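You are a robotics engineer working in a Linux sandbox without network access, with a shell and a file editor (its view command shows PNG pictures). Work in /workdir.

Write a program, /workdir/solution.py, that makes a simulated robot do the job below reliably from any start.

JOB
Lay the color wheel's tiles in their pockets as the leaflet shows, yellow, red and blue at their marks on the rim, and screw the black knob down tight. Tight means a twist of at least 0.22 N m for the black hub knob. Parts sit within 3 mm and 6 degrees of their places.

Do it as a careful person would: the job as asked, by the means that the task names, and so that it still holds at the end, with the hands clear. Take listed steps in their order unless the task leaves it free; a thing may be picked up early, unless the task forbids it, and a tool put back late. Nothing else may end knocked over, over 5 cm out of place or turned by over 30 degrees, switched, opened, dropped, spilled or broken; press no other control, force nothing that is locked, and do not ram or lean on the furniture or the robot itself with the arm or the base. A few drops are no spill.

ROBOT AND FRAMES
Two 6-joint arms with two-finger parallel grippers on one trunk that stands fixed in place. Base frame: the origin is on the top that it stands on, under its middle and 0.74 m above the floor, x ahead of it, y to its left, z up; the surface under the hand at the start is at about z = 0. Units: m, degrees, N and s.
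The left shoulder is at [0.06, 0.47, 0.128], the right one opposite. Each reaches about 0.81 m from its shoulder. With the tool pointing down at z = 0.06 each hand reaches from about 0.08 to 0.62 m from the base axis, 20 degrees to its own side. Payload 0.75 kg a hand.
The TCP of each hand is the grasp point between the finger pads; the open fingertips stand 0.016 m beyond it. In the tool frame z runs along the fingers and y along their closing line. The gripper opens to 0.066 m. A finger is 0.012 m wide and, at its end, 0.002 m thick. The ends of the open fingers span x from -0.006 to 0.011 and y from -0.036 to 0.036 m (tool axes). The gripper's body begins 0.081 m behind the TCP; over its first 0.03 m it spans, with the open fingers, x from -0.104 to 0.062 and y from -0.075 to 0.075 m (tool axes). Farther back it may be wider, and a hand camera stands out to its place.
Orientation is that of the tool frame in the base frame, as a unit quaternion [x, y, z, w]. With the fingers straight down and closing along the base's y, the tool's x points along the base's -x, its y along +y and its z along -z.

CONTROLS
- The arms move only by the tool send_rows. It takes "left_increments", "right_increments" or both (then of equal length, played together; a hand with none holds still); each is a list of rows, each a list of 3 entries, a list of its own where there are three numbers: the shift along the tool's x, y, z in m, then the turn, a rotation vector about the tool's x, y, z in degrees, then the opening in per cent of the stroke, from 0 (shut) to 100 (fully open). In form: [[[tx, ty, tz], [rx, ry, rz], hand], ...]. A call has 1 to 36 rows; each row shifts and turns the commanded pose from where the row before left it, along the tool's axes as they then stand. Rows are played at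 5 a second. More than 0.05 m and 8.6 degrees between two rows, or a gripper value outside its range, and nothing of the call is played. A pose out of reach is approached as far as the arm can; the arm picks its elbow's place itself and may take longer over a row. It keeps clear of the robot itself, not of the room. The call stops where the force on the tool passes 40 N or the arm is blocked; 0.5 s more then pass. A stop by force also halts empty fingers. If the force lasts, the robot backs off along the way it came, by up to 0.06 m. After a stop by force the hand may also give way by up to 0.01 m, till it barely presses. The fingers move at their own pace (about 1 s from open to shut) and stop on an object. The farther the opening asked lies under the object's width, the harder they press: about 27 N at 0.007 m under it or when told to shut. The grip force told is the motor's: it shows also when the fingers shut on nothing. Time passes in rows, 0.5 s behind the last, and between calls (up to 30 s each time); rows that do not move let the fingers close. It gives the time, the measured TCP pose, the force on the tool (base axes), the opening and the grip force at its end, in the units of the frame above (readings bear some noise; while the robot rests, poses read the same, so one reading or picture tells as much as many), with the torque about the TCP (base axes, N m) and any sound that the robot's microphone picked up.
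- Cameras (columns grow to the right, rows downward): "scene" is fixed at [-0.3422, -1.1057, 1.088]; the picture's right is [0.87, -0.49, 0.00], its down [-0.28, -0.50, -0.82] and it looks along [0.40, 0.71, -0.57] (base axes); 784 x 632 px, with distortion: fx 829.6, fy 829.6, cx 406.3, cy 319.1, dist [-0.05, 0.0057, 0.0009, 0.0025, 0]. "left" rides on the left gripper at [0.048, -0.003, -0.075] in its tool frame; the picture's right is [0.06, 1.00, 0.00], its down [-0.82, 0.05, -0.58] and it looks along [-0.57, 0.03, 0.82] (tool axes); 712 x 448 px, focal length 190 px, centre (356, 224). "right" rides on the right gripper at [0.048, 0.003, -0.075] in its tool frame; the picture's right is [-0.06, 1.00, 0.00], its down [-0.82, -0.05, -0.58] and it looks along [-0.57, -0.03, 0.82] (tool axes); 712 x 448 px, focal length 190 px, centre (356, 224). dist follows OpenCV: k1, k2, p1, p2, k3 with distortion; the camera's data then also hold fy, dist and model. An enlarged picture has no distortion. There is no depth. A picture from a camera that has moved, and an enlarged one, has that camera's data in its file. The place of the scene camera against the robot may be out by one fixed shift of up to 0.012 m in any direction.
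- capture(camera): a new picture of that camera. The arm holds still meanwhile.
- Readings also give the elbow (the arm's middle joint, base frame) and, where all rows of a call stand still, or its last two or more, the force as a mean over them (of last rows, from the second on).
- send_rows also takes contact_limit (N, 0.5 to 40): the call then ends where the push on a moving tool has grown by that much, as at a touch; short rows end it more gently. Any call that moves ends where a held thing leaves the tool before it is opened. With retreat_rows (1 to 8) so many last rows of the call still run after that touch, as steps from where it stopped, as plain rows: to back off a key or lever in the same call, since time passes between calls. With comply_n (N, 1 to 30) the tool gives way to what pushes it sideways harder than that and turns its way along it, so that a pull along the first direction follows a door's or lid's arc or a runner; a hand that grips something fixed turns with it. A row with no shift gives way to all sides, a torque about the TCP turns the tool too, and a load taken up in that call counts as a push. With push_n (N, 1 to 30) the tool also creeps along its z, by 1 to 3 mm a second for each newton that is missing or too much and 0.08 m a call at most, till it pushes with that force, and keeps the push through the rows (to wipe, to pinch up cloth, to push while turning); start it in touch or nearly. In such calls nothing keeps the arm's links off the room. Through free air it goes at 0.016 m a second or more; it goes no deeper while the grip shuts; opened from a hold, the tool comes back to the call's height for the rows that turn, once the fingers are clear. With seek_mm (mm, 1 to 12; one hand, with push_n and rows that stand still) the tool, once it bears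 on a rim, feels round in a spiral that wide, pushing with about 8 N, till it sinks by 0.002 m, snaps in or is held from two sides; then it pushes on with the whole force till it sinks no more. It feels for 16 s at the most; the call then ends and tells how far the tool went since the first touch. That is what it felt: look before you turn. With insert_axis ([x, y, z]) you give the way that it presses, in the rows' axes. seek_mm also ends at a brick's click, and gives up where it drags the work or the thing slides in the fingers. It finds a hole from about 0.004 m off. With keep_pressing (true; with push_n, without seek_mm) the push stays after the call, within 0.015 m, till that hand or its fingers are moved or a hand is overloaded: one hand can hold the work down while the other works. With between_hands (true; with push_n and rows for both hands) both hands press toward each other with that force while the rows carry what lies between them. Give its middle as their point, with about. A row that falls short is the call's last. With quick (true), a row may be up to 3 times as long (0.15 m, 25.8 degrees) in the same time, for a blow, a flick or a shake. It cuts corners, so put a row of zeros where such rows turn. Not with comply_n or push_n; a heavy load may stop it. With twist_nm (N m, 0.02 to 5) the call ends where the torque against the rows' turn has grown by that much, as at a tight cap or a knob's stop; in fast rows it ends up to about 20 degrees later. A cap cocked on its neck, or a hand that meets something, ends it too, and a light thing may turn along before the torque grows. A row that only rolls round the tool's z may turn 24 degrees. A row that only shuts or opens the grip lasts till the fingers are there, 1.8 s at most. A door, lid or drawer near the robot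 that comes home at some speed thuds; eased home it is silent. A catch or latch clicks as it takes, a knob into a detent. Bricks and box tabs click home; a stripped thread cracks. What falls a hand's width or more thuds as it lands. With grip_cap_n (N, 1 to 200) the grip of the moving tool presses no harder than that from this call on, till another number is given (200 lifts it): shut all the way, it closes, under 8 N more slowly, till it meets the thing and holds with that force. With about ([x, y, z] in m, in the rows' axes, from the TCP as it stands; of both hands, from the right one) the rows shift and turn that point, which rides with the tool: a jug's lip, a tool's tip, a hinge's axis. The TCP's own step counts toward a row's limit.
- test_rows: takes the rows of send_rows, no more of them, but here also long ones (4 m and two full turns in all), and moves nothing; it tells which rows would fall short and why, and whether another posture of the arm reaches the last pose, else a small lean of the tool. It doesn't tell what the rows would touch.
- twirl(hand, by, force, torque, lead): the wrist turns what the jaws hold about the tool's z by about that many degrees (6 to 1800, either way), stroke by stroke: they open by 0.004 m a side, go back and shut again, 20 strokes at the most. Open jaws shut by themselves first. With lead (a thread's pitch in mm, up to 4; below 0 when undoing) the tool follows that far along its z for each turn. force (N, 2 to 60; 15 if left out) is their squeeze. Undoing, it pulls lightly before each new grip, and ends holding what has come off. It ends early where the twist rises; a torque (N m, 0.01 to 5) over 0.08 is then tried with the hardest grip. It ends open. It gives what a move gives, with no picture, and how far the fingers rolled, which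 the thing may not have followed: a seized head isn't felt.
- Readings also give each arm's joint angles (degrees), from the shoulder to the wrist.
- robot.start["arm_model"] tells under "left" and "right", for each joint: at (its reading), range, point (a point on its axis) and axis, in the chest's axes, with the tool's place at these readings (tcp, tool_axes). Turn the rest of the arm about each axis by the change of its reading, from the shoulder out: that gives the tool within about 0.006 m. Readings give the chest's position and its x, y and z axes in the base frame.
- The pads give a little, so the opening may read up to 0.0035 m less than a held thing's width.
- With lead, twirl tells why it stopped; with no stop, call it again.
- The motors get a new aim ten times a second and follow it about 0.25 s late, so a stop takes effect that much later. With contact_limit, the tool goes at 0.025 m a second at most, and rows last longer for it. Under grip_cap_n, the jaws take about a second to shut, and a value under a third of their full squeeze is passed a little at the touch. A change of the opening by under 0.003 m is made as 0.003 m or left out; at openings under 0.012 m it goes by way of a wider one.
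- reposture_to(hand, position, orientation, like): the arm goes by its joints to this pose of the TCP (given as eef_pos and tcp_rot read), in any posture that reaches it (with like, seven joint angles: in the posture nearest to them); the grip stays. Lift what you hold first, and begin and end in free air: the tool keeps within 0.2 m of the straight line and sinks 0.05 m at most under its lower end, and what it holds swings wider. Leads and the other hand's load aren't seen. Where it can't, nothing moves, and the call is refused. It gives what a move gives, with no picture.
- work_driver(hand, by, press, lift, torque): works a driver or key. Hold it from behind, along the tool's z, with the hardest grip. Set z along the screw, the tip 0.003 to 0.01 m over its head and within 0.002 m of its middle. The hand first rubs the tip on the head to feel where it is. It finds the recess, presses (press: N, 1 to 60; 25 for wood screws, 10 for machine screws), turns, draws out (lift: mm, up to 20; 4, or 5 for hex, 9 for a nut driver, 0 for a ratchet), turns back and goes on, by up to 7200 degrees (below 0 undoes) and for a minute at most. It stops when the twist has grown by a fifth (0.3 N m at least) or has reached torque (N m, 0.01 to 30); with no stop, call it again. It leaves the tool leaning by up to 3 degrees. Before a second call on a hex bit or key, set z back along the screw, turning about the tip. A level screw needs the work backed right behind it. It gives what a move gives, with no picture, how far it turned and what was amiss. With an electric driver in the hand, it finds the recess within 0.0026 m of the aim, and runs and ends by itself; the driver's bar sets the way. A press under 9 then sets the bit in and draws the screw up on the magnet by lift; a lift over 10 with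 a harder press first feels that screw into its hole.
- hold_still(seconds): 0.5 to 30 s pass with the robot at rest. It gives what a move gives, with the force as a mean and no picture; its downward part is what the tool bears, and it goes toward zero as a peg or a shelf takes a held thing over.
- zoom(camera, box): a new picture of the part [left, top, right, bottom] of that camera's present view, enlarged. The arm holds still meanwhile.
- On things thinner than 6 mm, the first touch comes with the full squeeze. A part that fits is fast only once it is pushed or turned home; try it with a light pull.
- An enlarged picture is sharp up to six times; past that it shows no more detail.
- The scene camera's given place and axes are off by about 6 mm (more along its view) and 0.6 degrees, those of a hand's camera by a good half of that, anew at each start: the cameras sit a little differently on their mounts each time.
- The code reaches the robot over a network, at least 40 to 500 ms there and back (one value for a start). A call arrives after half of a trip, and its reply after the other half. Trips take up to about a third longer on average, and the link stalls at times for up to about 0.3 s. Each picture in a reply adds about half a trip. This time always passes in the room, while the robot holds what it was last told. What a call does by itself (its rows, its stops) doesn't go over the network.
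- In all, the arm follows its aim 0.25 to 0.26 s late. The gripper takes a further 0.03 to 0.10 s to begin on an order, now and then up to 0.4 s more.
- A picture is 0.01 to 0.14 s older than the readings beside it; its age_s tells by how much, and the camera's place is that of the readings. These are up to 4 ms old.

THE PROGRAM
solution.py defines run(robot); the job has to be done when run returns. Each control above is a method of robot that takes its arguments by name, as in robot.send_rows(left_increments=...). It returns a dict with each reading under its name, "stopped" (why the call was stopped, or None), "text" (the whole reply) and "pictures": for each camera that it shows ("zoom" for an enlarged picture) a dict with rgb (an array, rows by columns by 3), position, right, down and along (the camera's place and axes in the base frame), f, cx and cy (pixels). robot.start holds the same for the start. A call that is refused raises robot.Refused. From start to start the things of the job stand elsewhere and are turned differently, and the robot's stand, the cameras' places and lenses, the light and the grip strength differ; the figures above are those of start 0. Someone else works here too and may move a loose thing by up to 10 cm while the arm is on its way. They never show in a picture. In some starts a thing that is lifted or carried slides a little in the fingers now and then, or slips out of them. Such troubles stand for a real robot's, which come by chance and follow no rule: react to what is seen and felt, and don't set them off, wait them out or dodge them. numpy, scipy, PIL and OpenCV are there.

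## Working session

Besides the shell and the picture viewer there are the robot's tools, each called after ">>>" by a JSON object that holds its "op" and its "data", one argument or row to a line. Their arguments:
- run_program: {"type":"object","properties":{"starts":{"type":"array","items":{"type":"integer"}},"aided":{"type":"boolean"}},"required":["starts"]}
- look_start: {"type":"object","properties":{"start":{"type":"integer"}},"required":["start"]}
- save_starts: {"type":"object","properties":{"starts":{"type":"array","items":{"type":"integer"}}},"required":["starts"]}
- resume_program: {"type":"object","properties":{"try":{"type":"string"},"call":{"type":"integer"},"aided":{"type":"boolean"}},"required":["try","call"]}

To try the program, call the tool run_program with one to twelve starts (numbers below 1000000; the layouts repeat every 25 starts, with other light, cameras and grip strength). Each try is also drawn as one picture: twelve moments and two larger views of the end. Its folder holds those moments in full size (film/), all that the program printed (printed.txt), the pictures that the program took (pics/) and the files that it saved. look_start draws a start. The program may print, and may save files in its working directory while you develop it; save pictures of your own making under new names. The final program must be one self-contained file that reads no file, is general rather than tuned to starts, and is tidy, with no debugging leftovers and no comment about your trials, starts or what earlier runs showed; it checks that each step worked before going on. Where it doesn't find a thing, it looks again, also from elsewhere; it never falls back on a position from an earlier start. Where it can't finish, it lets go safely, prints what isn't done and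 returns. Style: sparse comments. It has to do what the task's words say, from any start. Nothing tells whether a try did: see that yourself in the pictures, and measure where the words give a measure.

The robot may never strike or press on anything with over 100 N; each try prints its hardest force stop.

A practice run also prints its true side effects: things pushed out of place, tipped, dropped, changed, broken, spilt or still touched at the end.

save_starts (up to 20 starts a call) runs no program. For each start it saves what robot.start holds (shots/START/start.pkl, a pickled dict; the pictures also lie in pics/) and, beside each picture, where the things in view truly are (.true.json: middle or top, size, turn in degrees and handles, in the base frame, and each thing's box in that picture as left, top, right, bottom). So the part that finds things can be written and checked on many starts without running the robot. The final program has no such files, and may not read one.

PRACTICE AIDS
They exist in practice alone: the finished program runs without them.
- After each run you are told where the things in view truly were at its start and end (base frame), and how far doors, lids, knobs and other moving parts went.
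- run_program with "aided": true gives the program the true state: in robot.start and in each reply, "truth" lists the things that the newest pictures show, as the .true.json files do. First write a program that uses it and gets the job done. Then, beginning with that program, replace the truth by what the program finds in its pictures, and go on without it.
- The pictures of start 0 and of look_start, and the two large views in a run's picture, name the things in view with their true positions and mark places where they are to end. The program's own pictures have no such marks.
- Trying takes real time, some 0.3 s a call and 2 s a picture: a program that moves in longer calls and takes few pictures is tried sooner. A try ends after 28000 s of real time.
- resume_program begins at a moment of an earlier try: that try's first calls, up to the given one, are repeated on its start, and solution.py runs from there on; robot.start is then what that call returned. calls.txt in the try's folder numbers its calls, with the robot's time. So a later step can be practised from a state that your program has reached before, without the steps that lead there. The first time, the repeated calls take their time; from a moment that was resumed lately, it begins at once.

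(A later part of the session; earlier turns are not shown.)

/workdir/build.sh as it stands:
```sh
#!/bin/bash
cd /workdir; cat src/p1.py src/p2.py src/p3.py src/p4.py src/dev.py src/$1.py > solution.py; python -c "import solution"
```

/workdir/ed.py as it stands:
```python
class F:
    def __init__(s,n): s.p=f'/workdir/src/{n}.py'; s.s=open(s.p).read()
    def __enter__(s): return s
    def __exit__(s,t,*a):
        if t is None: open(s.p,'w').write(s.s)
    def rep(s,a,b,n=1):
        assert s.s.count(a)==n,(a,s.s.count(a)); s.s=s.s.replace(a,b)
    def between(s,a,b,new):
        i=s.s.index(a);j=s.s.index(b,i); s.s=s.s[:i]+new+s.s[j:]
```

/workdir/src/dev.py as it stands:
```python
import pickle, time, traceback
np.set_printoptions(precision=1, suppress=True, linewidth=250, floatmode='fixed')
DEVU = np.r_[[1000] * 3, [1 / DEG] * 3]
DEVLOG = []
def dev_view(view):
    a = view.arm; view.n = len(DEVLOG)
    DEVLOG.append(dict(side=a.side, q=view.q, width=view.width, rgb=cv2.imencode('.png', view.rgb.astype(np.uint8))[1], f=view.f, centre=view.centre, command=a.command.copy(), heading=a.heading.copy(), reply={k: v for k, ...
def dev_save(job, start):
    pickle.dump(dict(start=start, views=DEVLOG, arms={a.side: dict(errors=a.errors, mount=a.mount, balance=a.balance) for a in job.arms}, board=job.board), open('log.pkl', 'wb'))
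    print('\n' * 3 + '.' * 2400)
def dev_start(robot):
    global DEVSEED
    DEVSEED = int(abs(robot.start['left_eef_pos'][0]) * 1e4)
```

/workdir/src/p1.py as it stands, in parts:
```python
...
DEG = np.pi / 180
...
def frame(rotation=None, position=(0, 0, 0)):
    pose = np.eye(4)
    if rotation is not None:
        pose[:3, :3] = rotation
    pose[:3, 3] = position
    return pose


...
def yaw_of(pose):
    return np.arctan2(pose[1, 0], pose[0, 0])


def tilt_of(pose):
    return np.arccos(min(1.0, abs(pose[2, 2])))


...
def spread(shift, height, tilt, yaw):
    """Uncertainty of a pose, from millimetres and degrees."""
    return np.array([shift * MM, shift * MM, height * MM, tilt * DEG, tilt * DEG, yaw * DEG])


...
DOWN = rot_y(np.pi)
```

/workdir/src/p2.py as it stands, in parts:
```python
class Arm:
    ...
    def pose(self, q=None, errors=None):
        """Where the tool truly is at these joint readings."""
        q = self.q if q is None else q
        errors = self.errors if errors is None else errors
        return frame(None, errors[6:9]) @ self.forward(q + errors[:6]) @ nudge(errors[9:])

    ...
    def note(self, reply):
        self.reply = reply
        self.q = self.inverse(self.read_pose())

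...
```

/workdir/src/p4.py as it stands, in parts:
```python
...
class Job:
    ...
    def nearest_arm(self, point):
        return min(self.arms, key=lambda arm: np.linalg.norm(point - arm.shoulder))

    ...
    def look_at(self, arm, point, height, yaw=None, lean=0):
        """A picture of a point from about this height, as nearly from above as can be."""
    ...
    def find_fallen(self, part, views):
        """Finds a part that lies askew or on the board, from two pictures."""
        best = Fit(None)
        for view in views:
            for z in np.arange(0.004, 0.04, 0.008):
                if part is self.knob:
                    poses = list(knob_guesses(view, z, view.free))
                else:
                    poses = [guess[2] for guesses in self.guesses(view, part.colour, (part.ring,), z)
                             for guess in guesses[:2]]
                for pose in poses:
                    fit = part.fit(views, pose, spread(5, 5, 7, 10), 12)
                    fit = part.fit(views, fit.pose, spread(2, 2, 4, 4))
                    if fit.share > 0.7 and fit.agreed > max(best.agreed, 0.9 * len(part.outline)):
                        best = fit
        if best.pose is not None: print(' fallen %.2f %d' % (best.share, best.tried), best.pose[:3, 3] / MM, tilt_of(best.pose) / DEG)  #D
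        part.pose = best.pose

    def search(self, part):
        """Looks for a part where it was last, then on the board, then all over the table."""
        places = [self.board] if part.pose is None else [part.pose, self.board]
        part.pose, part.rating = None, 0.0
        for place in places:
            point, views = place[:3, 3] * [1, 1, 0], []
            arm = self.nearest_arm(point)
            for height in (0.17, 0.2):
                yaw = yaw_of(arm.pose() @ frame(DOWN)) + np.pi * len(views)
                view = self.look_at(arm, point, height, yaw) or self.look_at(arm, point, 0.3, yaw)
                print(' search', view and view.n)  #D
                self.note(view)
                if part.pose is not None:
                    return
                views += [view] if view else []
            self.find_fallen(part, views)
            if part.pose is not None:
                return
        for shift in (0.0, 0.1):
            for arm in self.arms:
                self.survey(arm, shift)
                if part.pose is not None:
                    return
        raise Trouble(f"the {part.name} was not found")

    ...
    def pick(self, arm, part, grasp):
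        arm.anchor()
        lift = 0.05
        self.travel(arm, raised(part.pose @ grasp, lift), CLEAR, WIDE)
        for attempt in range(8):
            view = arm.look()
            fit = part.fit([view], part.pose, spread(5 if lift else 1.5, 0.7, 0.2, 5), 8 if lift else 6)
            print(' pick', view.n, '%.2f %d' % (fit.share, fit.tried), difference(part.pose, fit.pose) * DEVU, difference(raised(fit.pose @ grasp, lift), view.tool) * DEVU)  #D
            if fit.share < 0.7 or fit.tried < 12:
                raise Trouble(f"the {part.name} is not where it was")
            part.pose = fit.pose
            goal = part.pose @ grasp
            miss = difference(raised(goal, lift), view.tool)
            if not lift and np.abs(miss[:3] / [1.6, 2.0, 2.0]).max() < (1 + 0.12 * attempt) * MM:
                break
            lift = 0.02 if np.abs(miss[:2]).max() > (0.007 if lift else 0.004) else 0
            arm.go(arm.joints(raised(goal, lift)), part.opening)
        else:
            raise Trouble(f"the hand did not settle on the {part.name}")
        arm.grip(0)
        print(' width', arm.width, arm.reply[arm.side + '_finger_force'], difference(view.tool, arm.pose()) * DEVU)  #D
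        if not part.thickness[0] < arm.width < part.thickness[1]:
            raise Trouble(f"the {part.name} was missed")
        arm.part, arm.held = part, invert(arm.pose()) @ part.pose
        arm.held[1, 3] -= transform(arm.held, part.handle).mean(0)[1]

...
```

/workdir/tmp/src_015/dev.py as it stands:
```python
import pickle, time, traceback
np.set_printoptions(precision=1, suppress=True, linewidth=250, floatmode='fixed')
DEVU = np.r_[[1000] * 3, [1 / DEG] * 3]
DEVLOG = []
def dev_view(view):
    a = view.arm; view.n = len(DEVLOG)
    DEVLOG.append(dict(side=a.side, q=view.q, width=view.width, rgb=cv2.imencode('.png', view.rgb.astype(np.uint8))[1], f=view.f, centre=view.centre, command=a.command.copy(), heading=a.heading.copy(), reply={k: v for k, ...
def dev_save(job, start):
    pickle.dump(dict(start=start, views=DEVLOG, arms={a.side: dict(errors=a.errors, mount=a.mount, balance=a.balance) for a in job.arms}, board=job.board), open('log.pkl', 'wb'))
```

```bash
cd /workdir; python st.py 021_ | cut -c1-200
```

```text
== 021_start103
   72 !! TEST DROP dark green tile [428.7 367.2  58.2]
   73 Trying again: the left arm did not get there (test drop).
   78 Trying again: the dark green tile is not where it was.
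   84 Trying again: the dark green tile is not where it was.
   89 Trying again: the dark green tile is not where it was.
   95 Trying again: the dark green tile is not where it was.
   100 Trying again: the dark green tile is not where it was.
   105 Trying again: the dark green tile is not where it was.
   108  fallen 0.96 184 [441.1 371.8   5.2] 17.540606454598688
   136 !! TEST DROP dark purple tile [ 394.0 -140.8   85.9]
   137 Trying again: the right arm did not get there (test drop).
   177 !! TEST DROP bright red tile [316.6 147.1  58.9]
   178 Trying again: the left arm did not get there (test drop).
   183  fallen 0.97 146 [308.2 146.4  27.5] 11.230473971062514
   214 !! TEST DROP bright green tile [260.5 -21.4  58.9]
   215 Trying again: the right arm did not get there (test drop).
   227 Trying again: the bright purple tile is not where it was.
   272 !! TEST DROP light blue tile [323.6 130.2  58.9]
   273 Trying again: the left arm did not get there (test drop).
   276  fallen 0.99 110 [321.9 121.7  28.6] 4.916682922333354
   289 tight route -3.9 [190, 23]
   293 tight route -2.2 [26, 164]
   321 !! TEST DROP light purple tile [297.5 225.4  58.9]
   322 Trying again: the left arm did not get there (test drop).
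   326  fallen 0.87 106 [288.2 235.2  36.2] 14.3561458458937
   330 Trying again: the light purple tile is not where it was.
   334  fallen 0.80 108 [287.1 235.5  35.8] 12.168963062117461
   338 Trying again: the light purple tile is not where it was.
   342  fallen 0.85 110 [286.0 235.3  35.8] 5.152311468452734
   346 Trying again: the light purple tile is not where it was.
   350  fallen 0.97 105 [282.3 237.0  35.6] 23.737135121100977
   390 !! TEST DROP knob [117.0 103.5  58.2]
   391 Trying again: the left arm did not get there (test drop).
== 021_start106
   57 Trying again: the dark yellow tile is not where it was.
   102 !! TEST DROP dark orange tile [388.7 376.2  59.1]
   103 Trying again: the left arm did not get there (test drop).
   119 !! TEST DROP bright blue tile [369.9 205.6  59.7]
   120 Trying again: the left arm did not get there (test drop).
   125  fallen 0.99 146 [369.3 206.0  19.5] 3.435038837879686
   152 !! TEST DROP bright yellow tile [436.7 287.8  57.2]
   153 Trying again: the left arm did not get there (test drop).
   158 Trying again: the bright yellow tile is not where it was.
   162  fallen 0.97 146 [423.8 294.0  18.9] 28.286437892769698
   190 !! TEST DROP bright purple tile [341.7   4.7  65.2]
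   191 Trying again: the left arm did not get there (test drop).
   231 !! TEST DROP light red tile [ 194.5 -224.1   87.5]
   232 Trying again: the right arm did not get there (test drop).
   270 Trying again: the light red tile did not go down.
   317 !! TEST DROP light orange tile [349.8 105.4  57.4]
   318 Trying again: the left arm did not get there (test drop).
   321  fallen 1.00 110 [342.9 105.0  32.3] 1.85937973373233
   354 !! TEST DROP knob [405.5 147.3  56.8]
   355 Trying again: the left arm did not get there (test drop).
== 021_start119
   54 !! TEST DROP dark yellow tile [ 428.1 -201.4   86.1]
   55 Trying again: the right arm did not get there (test drop).
   135 !! TEST DROP bright yellow tile [436.0 230.6  58.5]
   136 Trying again: the left arm did not get there (test drop).
   139  fallen 0.99 137 [452.6 277.8  16.1] 31.33673698742929
   154 !! TEST DROP bright green tile [302.5  -6.9  59.9]
   155 Trying again: the right arm did not get there (test drop).
   171 !! TEST DROP bright purple tile [305.2 145.2  58.3]
   172 Trying again: the left arm did not get there (test drop).
   177  fallen 1.00 146 [305.2 145.4  19.7] 3.200593642370567
   264 !! TEST DROP light purple tile [179.4 233.4  58.8]
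   265 Trying again: the left arm did not get there (test drop).
   281 !! TEST DROP light orange tile [269.8 -35.0  56.8]
   282 Trying again: the left arm did not get there (test drop).
   318 !! TEST DROP knob [192.0  28.9  45.0]
   319 Trying again: the left arm did not get there (test drop).
== 021_start120
   112 !! TEST DROP bright red tile [361.9 200.2  57.9]
   113 Trying again: the left arm did not get there (test drop).
   116  fallen 1.00 146 [361.5 205.3  24.4] 16.277051743876992
   137 !! TEST DROP bright green tile [420.5 153.3  59.6]
   138 Trying again: the left arm did not get there (test drop).
   142  fallen 0.99 146 [420.1 148.3  29.6] 6.628588139314255
   160 !! TEST DROP bright purple tile [330.2 258.2  59.4]
   161 Trying again: the left arm did not get there (test drop).
   165  fallen 0.99 146 [329.8 254.2  26.5] 11.685918797415537
   206 !! TEST DROP light red tile [375.6 -87.1  86.6]
   207 Trying again: the right arm did not get there (test drop).
   230 !! TEST DROP light yellow tile [418.8 283.6  56.6]
   231 Trying again: the left arm did not get there (test drop).
   236  fallen 1.00 110 [410.9 289.5  29.1] 10.505472926889537
   275 !! TEST DROP light orange tile [391.7 211.5  58.0]
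   276 Trying again: the left arm did not get there (test drop).
   280  fallen 0.93 110 [379.3 198.7  38.8] 14.225073459887094
   314 !! TEST DROP knob [145.3 168.0  59.9]
   315 Trying again: the left arm did not get there (test drop).
S 72 looks 4.7 max 16; descents 1.17; first ok 0.88; pushes 1.35
seat 72 share [0.66 0.74 0.83 0.98] overhang [0.4  0.8  0.96 2.5 ]
inspect 77 share [0.   0.   0.94 1.  ] overhang [0.5 0.9 1.1 1.1]
down overhang [0.55 0.9  1.1 ] h [-0.4   0.01  0.75  1.5   2.5 ] share [0.49 0.85 0.96]
```

```bash
cd /workdir && sed -n '70,116p;318,362p' runs/021_start103/printed.txt | cut -c1-200; echo; sed -n '228,284p' runs/021_start106/printed.txt | cut -c1-200
```

```text
 pick 56 0.97 71 [0.1 0.3 0.2 0.1 0.1 0.1] [ 0.6  0.6  0.3 -0.0 -0.2 -0.0]
 width 0.0106 25.8 [ 0.3 -0.4  0.8  0.2  0.1 -0.0]
!! TEST DROP dark green tile [428.7 367.2  58.2]
Trying again: the left arm did not get there (test drop).
 search 58
 search 59
dark green tile left 0.3 turn -30 tilt 0 [442.8 371.7   0.0] None t 303.7
 pick 60 0.62 79 [ 0.3  0.4  0.7 -0.0 -0.0 -0.7] [-0.3  1.1  1.4 -0.3  0.2 -0.2]
Trying again: the dark green tile is not where it was.
 search 62
 search 63
knob? 63 [82.8 96.4 -1.6] 0.84 77
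dark green tile left 0.3 turn 30 tilt 0 [442.4 371.6   0.0] None t 325.4
 pick 64 0.46 92 [0.2 0.6 1.9 0.0 0.0 0.2] [ 0.4  1.5  2.0 -0.2 -0.0 -0.0]
Trying again: the dark green tile is not where it was.
 search 66
 search 67
dark green tile left 0.7 turn -60 tilt 0 [442.5 371.8   0.0] None t 346.0
 pick 68 0.40 91 [ 0.4 -4.4  0.7 -0.0  0.0 -0.8] [ 4.1  3.1  0.5 -0.3 -0.1 -0.5]
Trying again: the dark green tile is not where it was.
 search 70
knob? 70 [85.5 98.6 -0.0] 0.97 36
 search 71
dark green tile left 0.7 turn 60 tilt 0 [442.5 372.1   0.0] None t 366.6
 pick 72 0.47 92 [ 0.7 -0.1  0.5  0.1  0.0  0.2] [ 1.2  0.4  1.3  0.0  0.3 -0.1]
Trying again: the dark green tile is not where it was.
 search 74
 search 75
dark green tile left 1.0 turn 0 tilt 0 [442.1 371.7   0.0] None t 386.2
 pick 76 0.43 92 [ 1.6 -1.4  0.5  0.0  0.0  0.4] [ 1.4  2.6  2.4 -0.3  0.1  0.4]
Trying again: the dark green tile is not where it was.
 search 78
 search 79
dark green tile left 1.0 turn -90 tilt 0 [442.6 371.9   0.0] None t 407.9
 pick 80 0.52 92 [ 0.3 -0.2  0.3 -0.0  0.0  0.3] [-1.0 -0.0  0.8  0.0 -0.1  0.1]
Trying again: the dark green tile is not where it was.
 search 82
 search 83
 fallen 0.96 184 [441.1 371.8   5.2] 17.540606454598688
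dark green tile left 1.3 turn 120 tilt 0 [441.1 371.8   5.2] None t 427.8
 pick 84 0.89 92 [ 0.4 -0.1 -0.7 -0.1  0.0 -0.4] [ 0.1  0.6  0.1  0.2  0.3 -0.2]
 pick 85 0.91 68 [-0.3  0.5  0.9  0.1  0.0 -0.1] [ 1.1  0.2  1.7  0.1  0.3 -0.0]
 width 0.0106 26.1 [-0.2 -0.8  0.5  0.2 -0.0 -0.2]
 set S 0 0 86 0.89 57 [-0.1  0.1 -0.8  0.1 -0.7  0.1] | 0.80 381 [-0.7  0.5  0.4 -0.2] | [ 0.0  5.9  3.1  4.7 -0.9  0.4] 5.2 h 36.2
 set S 0 0 87 0.93 57 [-0.0 -0.1 -0.1 -0.3  0.1 -0.1] | 0.86 245 [-0.1 -0.1  0.1 -0.0] | [-0.5 -0.6  3.0 -0.3  0.2 -0.0] 0.8 h 8.4
  wide 0.74 0.76 [ 1.0 -0.8  2.1 -2.2  2.1  1.0]
 set S 0 1 88 0.74 57 [ 0.6 -0.9  1.2 -1.8  4.2  0.7] | 0.85 217 [-0.1  0.1  0.1  0.1] | [-0.9 -2.2  5.0 -1.3  2.7  0.3] 2.3 h 4.3
 pick 229 0.98 55 [-0.8 -1.1  0.4  0.0 -0.0 -0.3] [-1.7  3.0  0.3 -0.2  0.0 -0.7]
 pick 230 1.00 26 [-0.3  0.3  0.3 -0.0  0.0 -0.0] [-0.3  1.8  0.8 -0.1  0.0 -0.2]
 width 0.0106 26.3 [ 0.1 -1.8  0.5  0.2  0.3  0.3]
!! TEST DROP light purple tile [297.5 225.4  58.9]
Trying again: the left arm did not get there (test drop).
 search 232
knob? 232 [87.0 96.5 -0.5] 1.00 36
 search 233
 fallen 0.87 106 [288.2 235.2  36.2] 14.3561458458937
light purple tile left 0.3 turn -30 tilt 0 [288.2 235.2  36.2] None t 1040.5
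 pick 234 0.71 52 [-0.4 -0.5  0.1 -0.0  0.0 -0.5] [ 0.7  1.2 -0.3  0.0 -0.1 -0.5]
 pick 235 0.56 32 [ 1.2 -0.0 -0.2  0.0  0.0  4.3] [ 0.5  0.1  0.8 -0.1 -0.2  4.0]
Trying again: the light purple tile is not where it was.
 search 237
knob? 237 [85.0 97.3 -2.1] 0.91 64
 search 238
 fallen 0.80 108 [287.1 235.5  35.8] 12.168963062117461
light purple tile left 0.3 turn 30 tilt 0 [287.1 235.5  35.8] None t 1066.2
 pick 239 0.75 52 [-0.3  0.0 -0.1 -0.0  0.0 -0.7] [ 0.2  0.4 -0.8 -0.4 -0.1 -0.4]
 pick 240 0.57 30 [ 0.9  0.4 -0.6 -0.0  0.0 -0.7] [ 0.9  0.5  0.4  0.1 -0.1 -0.8]
Trying again: the light purple tile is not where it was.
 search 242
knob? 242 [85.1 97.3 -1.9] 0.94 66
 search 243
 fallen 0.85 110 [286.0 235.3  35.8] 5.152311468452734
light purple tile left 0.7 turn 60 tilt 0 [286.0 235.3  35.8] None t 1089.6
 pick 244 0.75 55 [ 0.0  0.3  0.3  0.0 -0.0 -6.4] [ 0.9  1.5  0.9 -0.0  0.2 -6.6]
 pick 245 0.69 42 [ 4.4  0.7 -0.0 -0.0  0.0  4.9] [ 2.4  3.5 -0.1  0.1 -0.1  4.9]
Trying again: the light purple tile is not where it was.
 search 247
knob? 247 [85.3 96.7 -1.9] 0.89 64
 search 248
 fallen 0.97 105 [282.3 237.0  35.6] 23.737135121100977
light purple tile left 0.8 turn -75 tilt 0 [282.3 237.0  35.6] None t 1113.8
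 pick 249 0.89 55 [ 0.2 -0.4 -0.0  0.0  0.0  0.8] [ 0.2  0.9  0.6 -0.1 -0.4  0.8]
 pick 250 0.86 44 [ 0.0 -0.1 -0.1  0.0  0.0  0.0] [-0.3  0.7 -0.9 -0.1 -0.0 -0.4]
 width 0.0108 26.0 [-2.0 -1.8  0.1  0.2 -0.3 -0.2]
 set S 0 0 251 0.85 34 [-0.1 -1.9  0.8  1.3  0.8 -0.8] | 0.88 777 [-0.1 -0.2  0.7  0.1] | [ 5.0 -6.7  3.0 -1.7 -2.5 -1.0] 7.1 h 37.3
 set S 0 0 252 0.88 34 [-0.1  0.0  0.1  0.6  0.4  0.2] | 0.80 669 [-0.0  0.1  0.6 -0.1] | [-0.2  0.2  3.0  0.6  0.2  0.2] 0.3 h 9.4
 set S 0 1 253 0.88 34 [-0.3  0.0  0.9  0.9 -0.2 -0.1] | 0.76 624 [ 0.0 -0.1  0.4 -0.0] | [ 0.4 -0.0  0.4  0.6 -0.3  0.2] 0.4 h -0.0
 seat light purple tile 254 1.00 55 [-0.1 -0.1  0.3 -0.0 -0.0  0.4] 0.2
light orange tile left 0.0 turn 0 tilt 0 [169.2 -14.6   0.0] None t 1134.7
 pick 255 0.96 53 [ 1.4 -1.8  1.0 -0.0 -0.0 -0.0] [ 2.0  1.8  1.9 -0.0  0.2 -0.0]
 pick 256 1.00 24 [-0.2  0.0  0.7  0.0  0.0  0.3] [ 0.8  0.5  2.2 -0.1  0.2  0.2]
 width 0.0106 26.4 [-0.1  0.1  0.2 -0.1 -0.1 -0.1]

 pick 169 1.00 55 [-0.9  0.5  0.6 -0.0 -0.0 -0.6] [-1.5 -1.2  0.9  0.2 -0.2 -0.3]
 pick 170 1.00 27 [-0.4  0.1  0.3 -0.0  0.0  0.2] [-0.0  0.3 -0.9  0.0 -0.2  0.1]
 width 0.0104 30.6 [ 1.2  0.4  0.8 -0.1  0.3 -0.0]
!! TEST DROP light red tile [ 194.5 -224.1   87.5]
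Trying again: the right arm did not get there (test drop).
 search 172
light red tile right 2.3 turn -30 tilt 0 [ 209.2 -224.3    0.0] [196.0   0.0] t 913.5
 pick 173 1.00 55 [-0.1 -0.2  0.3 -0.0 -0.0 -0.2] [-0.2  0.7  1.0 -0.1  0.1 -0.3]
 pick 174 0.97 30 [-0.2 -0.1  0.1  0.0 -0.0  0.8] [ 0.4 -0.2  0.3 -0.2 -0.1  0.6]
 width 0.0104 30.3 [ 0.1 -0.6  0.6  0.4 -0.1  0.1]
 set S 0 0 175 0.94 31 [-0.2 -0.6 -0.5  0.8 -0.5 -1.6]   | [ -3.8 -11.2   3.8  -5.5   1.3  -1.5] 0.0 h 57.3
 set S 0 0 176 0.97 31 [-0.2 -0.1  0.3  0.0 -0.1  0.1]   | [ 1.2 -1.1  3.0 -0.1 -0.1  0.1] 0.0 h 9.4
 set S 0 1 177 0.97 31 [-0.2  0.0  0.2 -0.1 -0.0  0.6]   | [ 1.1 -1.5  0.9 -0.1 -0.1  0.4] 0.0 h 0.9
light red tile left 0.0 turn 0 tilt 0 [197.3  -1.5   0.6] None t 893.7
 pick 178 0.93 55 [ 1.3 -2.0  0.8  0.0 -0.0  0.3] [0.7 2.7 0.8 0.2 0.0 0.3]
 pick 179 1.00 25 [-0.4  0.0  0.9  0.0 -0.0  0.4] [-0.1  0.8  0.8 -0.1  0.0  0.7]
 width 0.0104 31.0 [ 0.6  0.0  0.8  0.0  0.1 -0.3]
  wide 0.70 0.85 [-0.5 -0.0  1.4  0.2  1.9 -1.1]
 set S 0 0 180 0.70 27 [-0.8 -0.2  0.8  0.2  0.4 -0.5] | 0.92 611 [-0.5  0.0  0.6 -0.0] | [-3.3 -5.9  3.3 -4.1  1.9 -0.6] 7.0 h 37.7
 set S 0 0 181 0.85 27 [-0.1  0.2  0.3  0.0  0.2  0.1] | 0.86 524 [-0.0 -0.4  0.5 -0.0] | [ 1.4  0.0  3.0 -0.1  0.1 -0.1] 1.4 h 9.5
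 set S 1 0 182 0.88 26 [0.0 0.1 0.3 0.0 0.2 0.2] | 0.85 529 [0.1 0.4 0.6 0.0] | [ 0.5 -0.0  3.0 -0.2 -0.2  0.5] 0.6 h 9.4
 set S 1 1 183 1.00 26 [ 0.2  0.1  0.4  0.2  1.8 -0.1] | 0.85 503 [-0.1 -0.2  0.7 -0.0] | [-0.5  1.0  4.9  0.1  0.5  0.5] 1.2 h 4.8
 set S 0 0 184 1.00 25 [ 1.1  0.2  0.3 -0.0  0.2  0.0] | 0.86 531 [0.0 0.2 0.7 0.0] | [ 0.5  0.5  3.0 -0.1  0.4 -0.2] 0.7 h 9.5
 set S 0 1 185 1.00 26 [ 0.2  0.0  0.3  0.1  1.7 -0.2] | 0.84 507 [ 0.0 -0.1  0.7 -0.0] | [ 0.2  1.0  4.9  0.4  1.0 -0.4] 0.9 h 4.9
 set S 0 2 186 1.00 26 [0.3 0.1 0.3 0.0 1.5 0.3] | 0.85 511 [-0.0 -0.0  0.7 -0.0] | [ 0.2  1.1  4.9  0.2  1.0 -0.2] 0.9 h 4.9
 set S 0 3 187 1.00 26 [ 0.5  0.1  0.2 -0.1  1.0  0.5] | 0.85 508 [-0.1 -0.1  0.5 -0.0] | [ 0.2  1.2  4.7  0.0  0.8 -0.1] 0.9 h 4.7
 set S 0 0 188 1.00 25 [ 1.2  0.3  0.2 -0.1  0.2  0.7] | 0.86 520 [0.1 0.1 0.5 0.0] | [ 1.4  0.4  3.0  0.1 -0.5  0.8] 1.4 h 8.9
 set S 1 0 189 1.00 25 [ 1.1  0.3  0.4 -0.0  0.2  0.7] | 0.86 526 [ 0.1  0.2  0.8 -0.0] | [-1.6 -1.8  3.0 -0.4  0.3 -0.2] 2.4 h 9.3
 set S 2 0 190 1.00 25 [ 1.3  0.3  0.1 -0.0  0.1  0.8] | 0.84 522 [-0.0 -0.0  0.6 -0.0] | [ 0.3  0.8  3.0  0.1 -0.3  0.1] 0.6 h 8.5
 set S 2 1 191 0.89 27 [-0.2 -0.1 -0.4 -0.3 -1.7 -0.4] | 0.87 510 [-0.2 -0.1  0.6  0.0] | [ 1.5  2.9  5.5  0.4 -1.3 -0.6] 2.8 h 5.7
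 set S 0 0 192 1.00 26 [ 0.4  0.0  0.4  0.0  0.3 -0.6] | 0.86 520 [ 0.3 -0.1  0.6 -0.0] | [-1.5  1.1  3.0  0.5  0.3 -1.6] 2.0 h 9.4
 set S 1 0 193 0.85 27 [ 0.1  0.2  0.2  0.0  0.1 -0.4] | 0.85 526 [-0.1 -0.0  0.8  0.0] | [ 0.3 -0.1  3.0 -0.2 -0.3  0.5] 0.4 h 9.4
 set S 1 1 194 0.85 27 [-0.4  0.0  0.1  0.1  0.3 -0.5] | 0.86 508 [-0.1 -0.2  0.6  0.0] | [ 0.2  1.1  5.5  0.0 -0.3  0.4] 1.0 h 5.6
 set S 1 2 195 0.85 27 [-0.2  0.0  0.2  0.3  1.4 -0.9] | 0.84 508 [-0.0  0.3  0.5 -0.0] | [-0.1  1.3  5.2 -0.1  0.4  0.3] 1.3 h 5.2
 set S 0 0 196 1.00 25 [ 0.8  0.1  0.4  0.0  0.3 -1.3] | 0.84 523 [ 0.2 -0.1  0.5  0.0] | [-0.3  1.3  3.0  0.1  0.4 -0.8] 1.4 h 8.5
 set S 1 0 197 1.00 25 [ 0.7  0.3  0.5  0.0  0.3 -1.1] | 0.86 523 [ 0.1 -0.1  0.7  0.0] | [ 0.6 -0.3  3.0 -0.1 -0.3  0.2] 0.7 h 9.0
 set S 1 1 198 0.85 27 [-0.2 -0.0  0.2  0.3  0.8 -1.3] | 0.84 499 [-0.2  0.0  0.5 -0.0] | [ 0.2  0.9  5.1  0.4 -0.2  0.2] 0.7 h 5.3
 set S 1 2 199 0.89 27 [-0.2  0.1  0.3  0.4  1.8 -1.1] | 0.86 505 [-0.0 -0.1  0.5  0.0] | [0.0 0.9 5.0 0.3 0.4 0.4] 0.9 h 5.1
 set S 1 3 200 0.89 27 [-0.2  0.1  0.3  0.5  2.0 -1.4] | 0.86 501 [ 0.0 -0.0  0.5 -0.0] | [0.0 0.9 5.0 0.4 0.4 0.4] 0.9 h 5.1
 set S 0 0 201 1.00 25 [ 0.7  0.1  0.4  0.0  0.3 -1.8] | 0.86 518 [-0.2  0.4  0.7  0.0] | [-0.9 -0.5  3.0 -0.0  0.2 -0.6] 1.0 h 7.4
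 set S 1 0 202 1.00 25 [ 0.9  0.1  0.3  0.0  0.3 -1.8] | 0.87 529 [ 0.2 -0.1  0.6  0.0] | [ 1.5  0.7  3.0  0.2 -0.2  0.1] 1.6 h 11.8
 set S 2 0 203 1.00 25 [ 0.9  0.1  0.4  0.0  0.3 -1.6] | 0.86 524 [-0.2 -0.1  0.5  0.0] | [-0.6  0.0  3.0 -0.0  0.4  0.2] 0.6 h 8.5
Trying again: the light red tile did not go down.
 set S 0 0 205 0.92 25 [ 1.4  0.3 -0.4 -0.2 -0.1 -1.3]   | [-1.1 10.6  3.6  5.7  1.4 -1.4] 0.0 h 56.6
 set S 0 0 206 1.00 25 [-0.1  0.1  0.0  0.0  0.0  0.5]   | [-1.2 -0.6  3.0 -0.3  0.3  0.2] 0.0 h 8.3
 set S 0 1 207 1.00 26 [-0.6  0.2  0.3  0.0  0.1  1.2]   | [-1.0 -0.8  2.5 -0.5  0.1  1.0] 0.0 h 2.3
 set S 0 2 208 1.00 25 [-0.5  0.3  0.3  0.0  0.1  0.5]   | [-0.9 -0.7  2.4 -0.5  0.2  0.7] 0.0 h 2.2
 search 209
light red tile left 0.3 turn -30 tilt 0 [196.3   0.0   0.0] None t 1043.1
 pick 210 1.00 55 [ 1.7 -2.7  0.6 -0.0 -0.0 -0.5] [ 3.8  0.9  0.5  0.2  0.1 -0.5]
 pick 211 0.96 28 [-0.4  0.3  0.7 -0.0 -0.0  1.1] [ 0.3 -0.1  1.3  0.0  0.1  1.3]
 width 0.0104 31.3 [-0.5 -0.7  0.1  0.3 -0.3  0.0]
 set S 0 0 212 0.97 32 [ 0.3 -0.7 -0.2 -0.1  0.1 -2.9] | 0.87 700 [ 0.3 -0.1  0.7  0.0] | [-1.1 -6.0  3.2 -4.2  1.3 -2.6] 6.6 h 37.1
 set S 0 0 213 1.00 32 [-0.4  0.1  0.6 -0.1 -0.1 -0.1] | 0.81 510 [0.0 0.0 0.7 0.0] | [ 0.4  0.8  3.0 -0.1 -0.1 -0.3] 0.8 h 9.7
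 set S 0 1 214 0.94 32 [-0.2 -0.1  0.7 -1.0 -0.4  0.3] | 0.78 453 [-0.1 -0.1  0.7 -0.0] | [-0.1 -0.0 -0.1 -0.7 -0.2  0.1] 0.1 h -0.1
 seat light red tile 215 0.98 50 [ 0.2  0.3  0.2 -0.0 -0.0  0.7] 0.4
light yellow tile left 0.0 turn 0 tilt 0 [251.8 519.5   0.0] None t 1078.8
```

```bash
cd /workdir && cat > /tmp/e.py <<'E'
import sys; sys.path.insert(0,'/workdir')
from ed import F
with F('p4') as f:
    f.between('''        for place in places:
            point, views''','''        for shift in (0.0, 0.1):''','''        for place in places:
            point, views = place[:3, 3] * [1, 1, 0], []
            arm = self.nearest_arm(point)
            for height, lean in ((0.18, 0), (0.16, 30)):
                yaw = yaw_of(arm.pose() @ frame(DOWN)) + np.pi * len(views)
                view = self.look_at(arm, point, height, yaw, lean) or self.look_at(arm, point, 0.3, yaw)
                print(' search', view and view.n)  #D
                self.note(view)
                views += [view] if view else []
            if part.pose is not None: print(' flat %.2f' % part.fit(views, part.pose, spread(2, 1, 0.2, 2)).share)  #D
            if part.pose is None or part.fit(views, part.pose, spread(2, 1, 0.2, 2)).share < 0.85:
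                self.find_fallen(part, views)
            if part.pose is not None:
                return
''')
    f.rep('''        part.pose = best.pose

''','''        if best.pose is not None:
            part.pose = best.pose

''')
    f.rep('''            fit = part.fit([view], part.pose, spread(5 if lift else 1.5, 0.7, 0.2, 5), 8 if lift else 6)
''','''            height, tilt = (1.5, 4) if askew else (0.7, 0.2)
            fit = part.fit([view], part.pose, spread(5 if lift else 1.5, height, tilt, 5), 8 if lift else 6)
''')
    f.rep('''        lift = 0.05
''','''        lift, askew = 0.05, tilt_of(part.pose) > 4 * DEG
''')
E
python /tmp/e.py && ./build.sh x5
```

```text
(no output)
```

>>> {"op": "run_program", "data": {
  "starts": [107,110,113,121,122,123]
}}

```text
start 107: the program ran to its end; ended at 1709 s after 1154 calls; force stops 0; side effects: none; picture: runs/022_start107/film.png
truly, at the start (base frame, m): round wheel board middle [0.38, 0.145, 0.023], turned -90.0 degrees; light yellow tile middle [0.184, 0.399, 0.012], turned -72.0 degrees; light orange tile middle [0.262, -0.059, 0.012], turned -112.0 degrees; light red tile middle [0.206, -0.212, 0.012], turned 2.0 degrees; light purple tile middle [0.257, 0.369, 0.012], turned -89.0 degrees; light blue tile middle [0.264, -0.136, 0.012], turned -62.0 degrees; light green tile middle [0.27, 0.483, 0.012], turned 178.0 degrees; bright yellow tile middle [0.45, 0.348, 0.012], turned -77.0 degrees; bright orange tile middle [0.523, -0.128, 0.012], turned -57.0 degrees; bright red tile middle [0.363, 0.352, 0.012], turned -98.0 degrees; bright purple tile middle [0.329, -0.074, 0.012], turned -89.0 degrees; bright blue tile middle [0.517, 0.363, 0.012], turned -88.0 degrees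; bright green tile middle [0.441, -0.052, 0.012], turned -101.0 degrees; dark yellow tile middle [0.422, -0.18, 0.012], turned -90.0 degrees; dark orange tile middle [0.349, 0.488, 0.012], turned -89.0 degrees; dark red tile middle [0.547, 0.484, 0.012], turned -177.0 degrees
truly, at the end (base frame, m): round wheel board middle [0.381, 0.144, 0.023], turned -91.0 degrees; light yellow tile middle [0.413, 0.144, 0.032], turned -91.0 degrees; light orange tile middle [0.396, 0.116, 0.032], turned -151.0 degrees; light red tile middle [0.364, 0.117, 0.032], turned 149.0 degrees; light purple tile middle [0.349, 0.144, 0.032], turned 89.0 degrees; light blue tile middle [0.364, 0.173, 0.032], turned 29.0 degrees; light green tile middle [0.397, 0.172, 0.032], turned -31.0 degrees; bright yellow tile middle [0.446, 0.144, 0.032], turned -91.0 degrees; bright orange tile middle [0.413, 0.087, 0.032], turned -151.0 degrees; bright red tile middle [0.347, 0.088, 0.032], turned 149.0 degrees; bright purple tile middle [0.315, 0.145, 0.032], turned 89.0 degrees; bright blue tile middle [0.349, 0.202, 0.032], turned 30.0 degrees; bright green tile middle [0.414, 0.201, 0.032], turned -31.0 degrees; dark yellow tile middle [0.479, 0.143, 0.032], turned -91.0 degrees; dark orange tile middle [0.429, 0.058, 0.032], turned -151.0 degrees; dark red tile middle [0.434, 0.307, 0.01], turned 172.0 degrees
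 not every tile is laid.
Not done: the dark red tile is not laid; the knob is not screwed down.



.............................................................................................................................................................................................................................................................................................................................................................................................................................................................................................................................................................................................................................................................................................................................................................................................................................................................................................................................................................................................................................................................................................................................................................................................................................................................................................................................................................................................................................................................................................................................................................................................................................................................................................................................................................................................................................................................................................................................................................................................................................................................................................................................................................................................................................................................................................................................................................................................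...................................................................................................

start 110: the program ran to its end; ended at 1258 s after 689 calls; force stops 0; side effects: none; picture: runs/022_start110/film.png
truly, at the start (base frame, m): round wheel board middle [0.38, 0.145, 0.023], turned -90.0 degrees; light yellow tile middle [0.342, 0.524, 0.012], turned -15.0 degrees; light orange tile middle [0.199, 0.008, 0.012], turned 3.0 degrees; light red tile middle [0.128, -0.091, 0.012], turned -176.0 degrees; light purple tile middle [0.189, 0.344, 0.012], turned 180.0 degrees; light blue tile middle [0.201, -0.148, 0.012], turned -85.0 degrees; light green tile middle [0.195, 0.461, 0.012], turned -45.0 degrees; bright yellow tile middle [0.431, 0.347, 0.012], turned -106.0 degrees; bright orange tile middle [0.493, -0.053, 0.012], turned -88.0 degrees; bright red tile middle [0.329, 0.379, 0.012], turned 19.0 degrees; bright purple tile middle [0.323, -0.051, 0.012], turned -101.0 degrees; bright blue tile middle [0.501, 0.347, 0.012], turned -98.0 degrees; bright green tile middle [0.393, -0.052, 0.012], turned -99.0 degrees; dark yellow tile middle [0.422, -0.18, 0.012], turned -90.0 degrees; dark orange tile middle [0.318, 0.463, 0.012], turned 0.0 degrees; dark red tile middle [0.492, 0.482, 0.012], turned -86.0 degrees
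truly, at the end (base frame, m): round wheel board middle [0.377, 0.148, 0.023], turned -91.0 degrees; light yellow tile middle [0.409, 0.148, 0.032], turned -90.0 degrees; light orange tile middle [0.392, 0.12, 0.032], turned -151.0 degrees; light red tile middle [0.36, 0.121, 0.032], turned 151.0 degrees; light purple tile middle [0.345, 0.148, 0.032], turned 90.0 degrees; light blue tile middle [0.361, 0.176, 0.032], turned 30.0 degrees; light green tile middle [0.394, 0.176, 0.032], turned -31.0 degrees; bright yellow tile middle [0.443, 0.148, 0.032], turned -91.0 degrees; bright orange tile middle [0.409, 0.091, 0.032], turned -151.0 degrees; bright red tile middle [0.343, 0.091, 0.032], turned 149.0 degrees; bright purple tile middle [0.311, 0.148, 0.032], turned 90.0 degrees; bright blue tile middle [0.344, 0.205, 0.032], turned 30.0 degrees; bright green tile middle [0.41, 0.205, 0.032], turned -31.0 degrees; dark yellow tile middle [0.475, 0.148, 0.032], turned -91.0 degrees; dark orange tile middle [0.426, 0.063, 0.032], turned -150.0 degrees; dark red tile middle [0.327, 0.064, 0.032], turned 149.0 degrees
0.0285
 tighten 0.59 -62.4 -59.7 0.0285
 knob 252 0.81 54 [ 0.4 -0.1 28.1 -0.7  0.5 -0.0]
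Done.



.......................................................................................................................................................................................................................................................................................................................................................................................................................................................................................................................................................................................................................................................................................................................................................................................................................................................................................................................................................................................................................................................................................................................................................................................................................................................................................................................................................................................................................................................................................................................................................................................................................................................................................................................................................................................................................................................................................................................................................................................................................................................................................................................................................................................................................................................................................................................................................................................................................................................................................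.........

start 113: the program ran to its end; ended at 1185 s after 649 calls; force stops 0; side effects: none; picture: runs/022_start113/film.png
truly, at the start (base frame, m): round wheel board middle [0.36, 0.156, 0.023], turned -90.0 degrees; light yellow tile middle [0.224, 0.487, 0.012], turned 73.0 degrees; light orange tile middle [0.226, -0.043, 0.012], turned -118.0 degrees; light red tile middle [0.174, -0.239, 0.012], turned -107.0 degrees; light purple tile middle [0.186, 0.276, 0.012], turned -98.0 degrees; light blue tile middle [0.245, -0.129, 0.012], turned -13.0 degrees; light green tile middle [0.221, 0.354, 0.012], turned -111.0 degrees; bright yellow tile middle [0.42, 0.376, 0.012], turned -101.0 degrees; bright orange tile middle [0.502, -0.086, 0.012], turned -79.0 degrees; bright red tile middle [0.331, 0.368, 0.012], turned -80.0 degrees; bright purple tile middle [0.33, -0.045, 0.012], turned -104.0 degrees; bright blue tile middle [0.505, 0.351, 0.012], turned -85.0 degrees; bright green tile middle [0.423, -0.046, 0.012], turned -85.0 degrees; dark yellow tile middle [0.428, -0.193, 0.012], turned -79.0 degrees; dark orange tile middle [0.333, 0.486, 0.012], turned -96.0 degrees; dark red tile middle [0.618, 0.457, 0.012], turned 113.0 degrees
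truly, at the end (base frame, m): round wheel board middle [0.356, 0.16, 0.023], turned -89.0 degrees; light yellow tile middle [0.387, 0.161, 0.032], turned -90.0 degrees; light orange tile middle [0.373, 0.133, 0.032], turned -149.0 degrees; light red tile middle [0.339, 0.132, 0.032], turned 151.0 degrees; light purple tile middle [0.323, 0.16, 0.032], turned 91.0 degrees; light blue tile middle [0.339, 0.189, 0.032], turned 31.0 degrees; light green tile middle [0.371, 0.189, 0.032], turned -29.0 degrees; bright yellow tile middle [0.421, 0.162, 0.032], turned -89.0 degrees; bright orange tile middle [0.389, 0.104, 0.032], turned -149.0 degrees; bright red tile middle [0.324, 0.102, 0.032], turned 151.0 degrees; bright purple tile middle [0.29, 0.16, 0.032], turned 91.0 degrees; bright blue tile middle [0.321, 0.217, 0.032], turned 31.0 degrees; bright green tile middle [0.387, 0.218, 0.032], turned -29.0 degrees; dark yellow tile middle [0.454, 0.162, 0.032], turned -89.0 degrees; dark orange tile middle [0.406, 0.076, 0.032], turned -149.0 degrees; dark red tile middle [0.307, 0.075, 0.032], turned 151.0 degrees
0.0268
 tighten 0.49 -70.8 -68.7 0.0268
 knob 235 0.83 54 [ 0.1 -0.0 28.5 -0.4  0.6  0.0]
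Done.



.......................................................................................................................................................................................................................................................................................................................................................................................................................................................................................................................................................................................................................................................................................................................................................................................................................................................................................................................................................................................................................................................................................................................................................................................................................................................................................................................................................................................................................................................................................................................................................................................................................................................................................................................................................................................................................................................................................................................................................................................................................................................................................................................................................................................................................................................................................................................................................................................................................................................................................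.........

start 121: the program ran to its end; ended at 1885 s after 1029 calls; force stops 0; side effects: none; picture: runs/022_start121/film.png
truly, at the start (base frame, m): round wheel board middle [0.389, 0.135, 0.023], turned -90.0 degrees; light yellow tile middle [0.244, 0.481, 0.012], turned -118.0 degrees; light orange tile middle [0.208, -0.011, 0.012], turned -94.0 degrees; light red tile middle [0.258, -0.209, 0.012], turned -103.0 degrees; light purple tile middle [0.203, 0.281, 0.012], turned -67.0 degrees; light blue tile middle [0.177, -0.13, 0.012], turned -77.0 degrees; light green tile middle [0.163, 0.376, 0.012], turned -40.0 degrees; bright yellow tile middle [0.446, 0.344, 0.012], turned -86.0 degrees; bright orange tile middle [0.51, -0.084, 0.012], turned -91.0 degrees; bright red tile middle [0.35, 0.343, 0.012], turned -89.0 degrees; bright purple tile middle [0.335, -0.065, 0.012], turned -92.0 degrees; bright blue tile middle [0.513, 0.339, 0.012], turned -96.0 degrees; bright green tile middle [0.421, -0.066, 0.012], turned -89.0 degrees; dark yellow tile middle [0.431, -0.19, 0.012], turned -75.0 degrees; dark orange tile middle [0.357, 0.473, 0.012], turned -91.0 degrees; dark red tile middle [0.528, 0.464, 0.012], turned 88.0 degrees
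truly, at the end (base frame, m): round wheel board middle [0.389, 0.135, 0.023], turned -90.0 degrees; light yellow tile middle [0.421, 0.135, 0.032], turned -90.0 degrees; light orange tile middle [0.406, 0.108, 0.032], turned -150.0 degrees; light red tile middle [0.373, 0.107, 0.032], turned 150.0 degrees; light purple tile middle [0.357, 0.134, 0.032], turned 91.0 degrees; light blue tile middle [0.373, 0.164, 0.032], turned 30.0 degrees; light green tile middle [0.405, 0.164, 0.032], turned -30.0 degrees; bright yellow tile middle [0.455, 0.136, 0.032], turned -90.0 degrees; bright orange tile middle [0.422, 0.078, 0.032], turned -150.0 degrees; bright red tile middle [0.357, 0.078, 0.032], turned 150.0 degrees; bright purple tile middle [0.323, 0.135, 0.032], turned 90.0 degrees; bright blue tile middle [0.356, 0.192, 0.032], turned 30.0 degrees; bright green tile middle [0.422, 0.192, 0.032], turned -30.0 degrees; dark yellow tile middle [0.487, 0.136, 0.032], turned -90.0 degrees; dark orange tile middle [0.439, 0.051, 0.032], turned -150.0 degrees; dark red tile middle [0.341, 0.05, 0.032], turned 150.0 degrees
ot every tile is laid.
Not done: the dark green tile is not laid; the knob is not screwed down.



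................................................................................................................................................................................................................................................................................................................................................................................................................................................................................................................................................................................................................................................................................................................................................................................................................................................................................................................................................................................................................................................................................................................................................................................................................................................................................................................................................................................................................................................................................................................................................................................................................................................................................................................................................................................................................................................................................................................................................................................................................................................................................................................................................................................................................................................................................................................................................................................................................................................................................................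

start 122: the program ran to its end; ended at 1116 s after 649 calls; force stops 0; side effects: none; picture: runs/022_start122/film.png
truly, at the start (base frame, m): round wheel board middle [0.391, 0.243, 0.023], turned -90.0 degrees; light yellow tile middle [0.208, 0.597, 0.012], turned -79.0 degrees; light orange tile middle [0.239, 0.054, 0.012], turned -10.0 degrees; light red tile middle [0.18, -0.124, 0.012], turned -97.0 degrees; light purple tile middle [0.138, 0.338, 0.012], turned -72.0 degrees; light blue tile middle [0.208, -0.036, 0.012], turned 52.0 degrees; light green tile middle [0.233, 0.492, 0.012], turned -40.0 degrees; bright yellow tile middle [0.41, 0.453, 0.012], turned -80.0 degrees; bright orange tile middle [0.498, 0.045, 0.012], turned -102.0 degrees; bright red tile middle [0.325, 0.46, 0.012], turned -78.0 degrees; bright purple tile middle [0.332, 0.046, 0.012], turned -87.0 degrees; bright blue tile middle [0.5, 0.454, 0.012], turned -102.0 degrees; bright green tile middle [0.433, 0.045, 0.012], turned -87.0 degrees; dark yellow tile middle [0.411, -0.086, 0.012], turned -98.0 degrees; dark orange tile middle [0.329, 0.584, 0.012], turned 80.0 degrees; dark red tile middle [0.609, 0.499, 0.012], turned 12.0 degrees
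truly, at the end (base frame, m): round wheel board middle [0.391, 0.243, 0.023], turned -90.0 degrees; light yellow tile middle [0.424, 0.243, 0.032], turned -90.0 degrees; light orange tile middle [0.329, 0.13, 0.044], turned -65.0 degrees; light red tile middle [0.374, 0.215, 0.032], turned 150.0 degrees; light purple tile middle [0.359, 0.243, 0.032], turned 90.0 degrees; light blue tile middle [0.375, 0.271, 0.032], turned 30.0 degrees; light green tile middle [0.407, 0.271, 0.032], turned -30.0 degrees; bright yellow tile middle [0.457, 0.243, 0.032], turned -90.0 degrees; bright orange tile middle [0.424, 0.186, 0.032], turned -150.0 degrees; bright red tile middle [0.357, 0.186, 0.032], turned 150.0 degrees; bright purple tile middle [0.325, 0.243, 0.032], turned 90.0 degrees; bright blue tile middle [0.358, 0.3, 0.032], turned 30.0 degrees; bright green tile middle [0.424, 0.3, 0.032], turned -30.0 degrees; dark yellow tile middle [0.489, 0.243, 0.032], turned -90.0 degrees; dark orange tile middle [0.44, 0.158, 0.032], turned -150.0 degrees; dark red tile middle [0.341, 0.158, 0.032], turned 150.0 degrees
 every tile is laid.
Not done: the light orange tile is not laid; the knob is not screwed down.



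................................................................................................................................................................................................................................................................................................................................................................................................................................................................................................................................................................................................................................................................................................................................................................................................................................................................................................................................................................................................................................................................................................................................................................................................................................................................................................................................................................................................................................................................................................................................................................................................................................................................................................................................................................................................................................................................................................................................................................................................................................................................................................................................................................................................................................................................................................................................................................................................................................................................................................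

start 123: the program ran to its end; ended at 2417 s after 1164 calls; force stops 0; side effects: none; picture: runs/022_start123/film.png
truly, at the start (base frame, m): round wheel board middle [0.376, 0.139, 0.023], turned -88.0 degrees; light yellow tile middle [0.26, 0.5, 0.012], turned -72.0 degrees; light orange tile middle [0.189, -0.006, 0.012], turned -76.0 degrees; light red tile middle [0.148, -0.116, 0.012], turned -137.0 degrees; light purple tile middle [0.268, 0.323, 0.012], turned 166.0 degrees; light blue tile middle [0.234, -0.109, 0.012], turned -66.0 degrees; light green tile middle [0.123, 0.318, 0.012], turned -115.0 degrees; bright yellow tile middle [0.415, 0.362, 0.012], turned -117.0 degrees; bright orange tile middle [0.519, -0.076, 0.012], turned -88.0 degrees; bright red tile middle [0.33, 0.357, 0.012], turned -92.0 degrees; bright purple tile middle [0.317, -0.071, 0.012], turned -86.0 degrees; bright blue tile middle [0.517, 0.353, 0.012], turned -90.0 degrees; bright green tile middle [0.419, -0.062, 0.012], turned -90.0 degrees; dark yellow tile middle [0.41, -0.177, 0.012], turned -90.0 degrees; dark orange tile middle [0.35, 0.481, 0.012], turned -88.0 degrees; dark red tile middle [0.611, 0.477, 0.012], turned 42.0 degrees
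truly, at the end (base frame, m): round wheel board middle [0.376, 0.139, 0.023], turned -88.0 degrees; light yellow tile middle [0.408, 0.14, 0.032], turned -88.0 degrees; light orange tile middle [0.393, 0.112, 0.032], turned -149.0 degrees; light red tile middle [0.3, 0.093, 0.043], turned 130.0 degrees; light purple tile middle [0.344, 0.138, 0.032], turned 92.0 degrees; light blue tile middle [0.359, 0.167, 0.032], turned 32.0 degrees; light green tile middle [0.391, 0.168, 0.032], turned -28.0 degrees; bright orange tile middle [0.41, 0.083, 0.032], turned -148.0 degrees; bright red tile middle [0.345, 0.082, 0.032], turned 152.0 degrees; bright purple tile middle [0.31, 0.138, 0.032], turned 92.0 degrees; bright blue tile middle [0.342, 0.196, 0.032], turned 31.0 degrees; bright green tile middle [0.407, 0.197, 0.032], turned -29.0 degrees; dark yellow tile middle [0.474, 0.142, 0.032], turned -88.0 degrees; dark orange tile middle [0.428, 0.055, 0.032], turned -148.0 degrees; dark red tile middle [0.33, 0.052, 0.032], turned 152.0 degrees; dark purple tile middle [0.277, 0.136, 0.032], turned 92.0 degrees
e bright yellow tile is not laid; the light red tile is not laid; the knob is not screwed down.



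................................................................................................................................................................................................................................................................................................................................................................................................................................................................................................................................................................................................................................................................................................................................................................................................................................................................................................................................................................................................................................................................................................................................................................................................................................................................................................................................................................................................................................................................................................................................................................................................................................................................................................................................................................................................................................................................................................................................................................................................................................................................................................................................................................................................................................................................................................................................................................................................................................................................................................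
```

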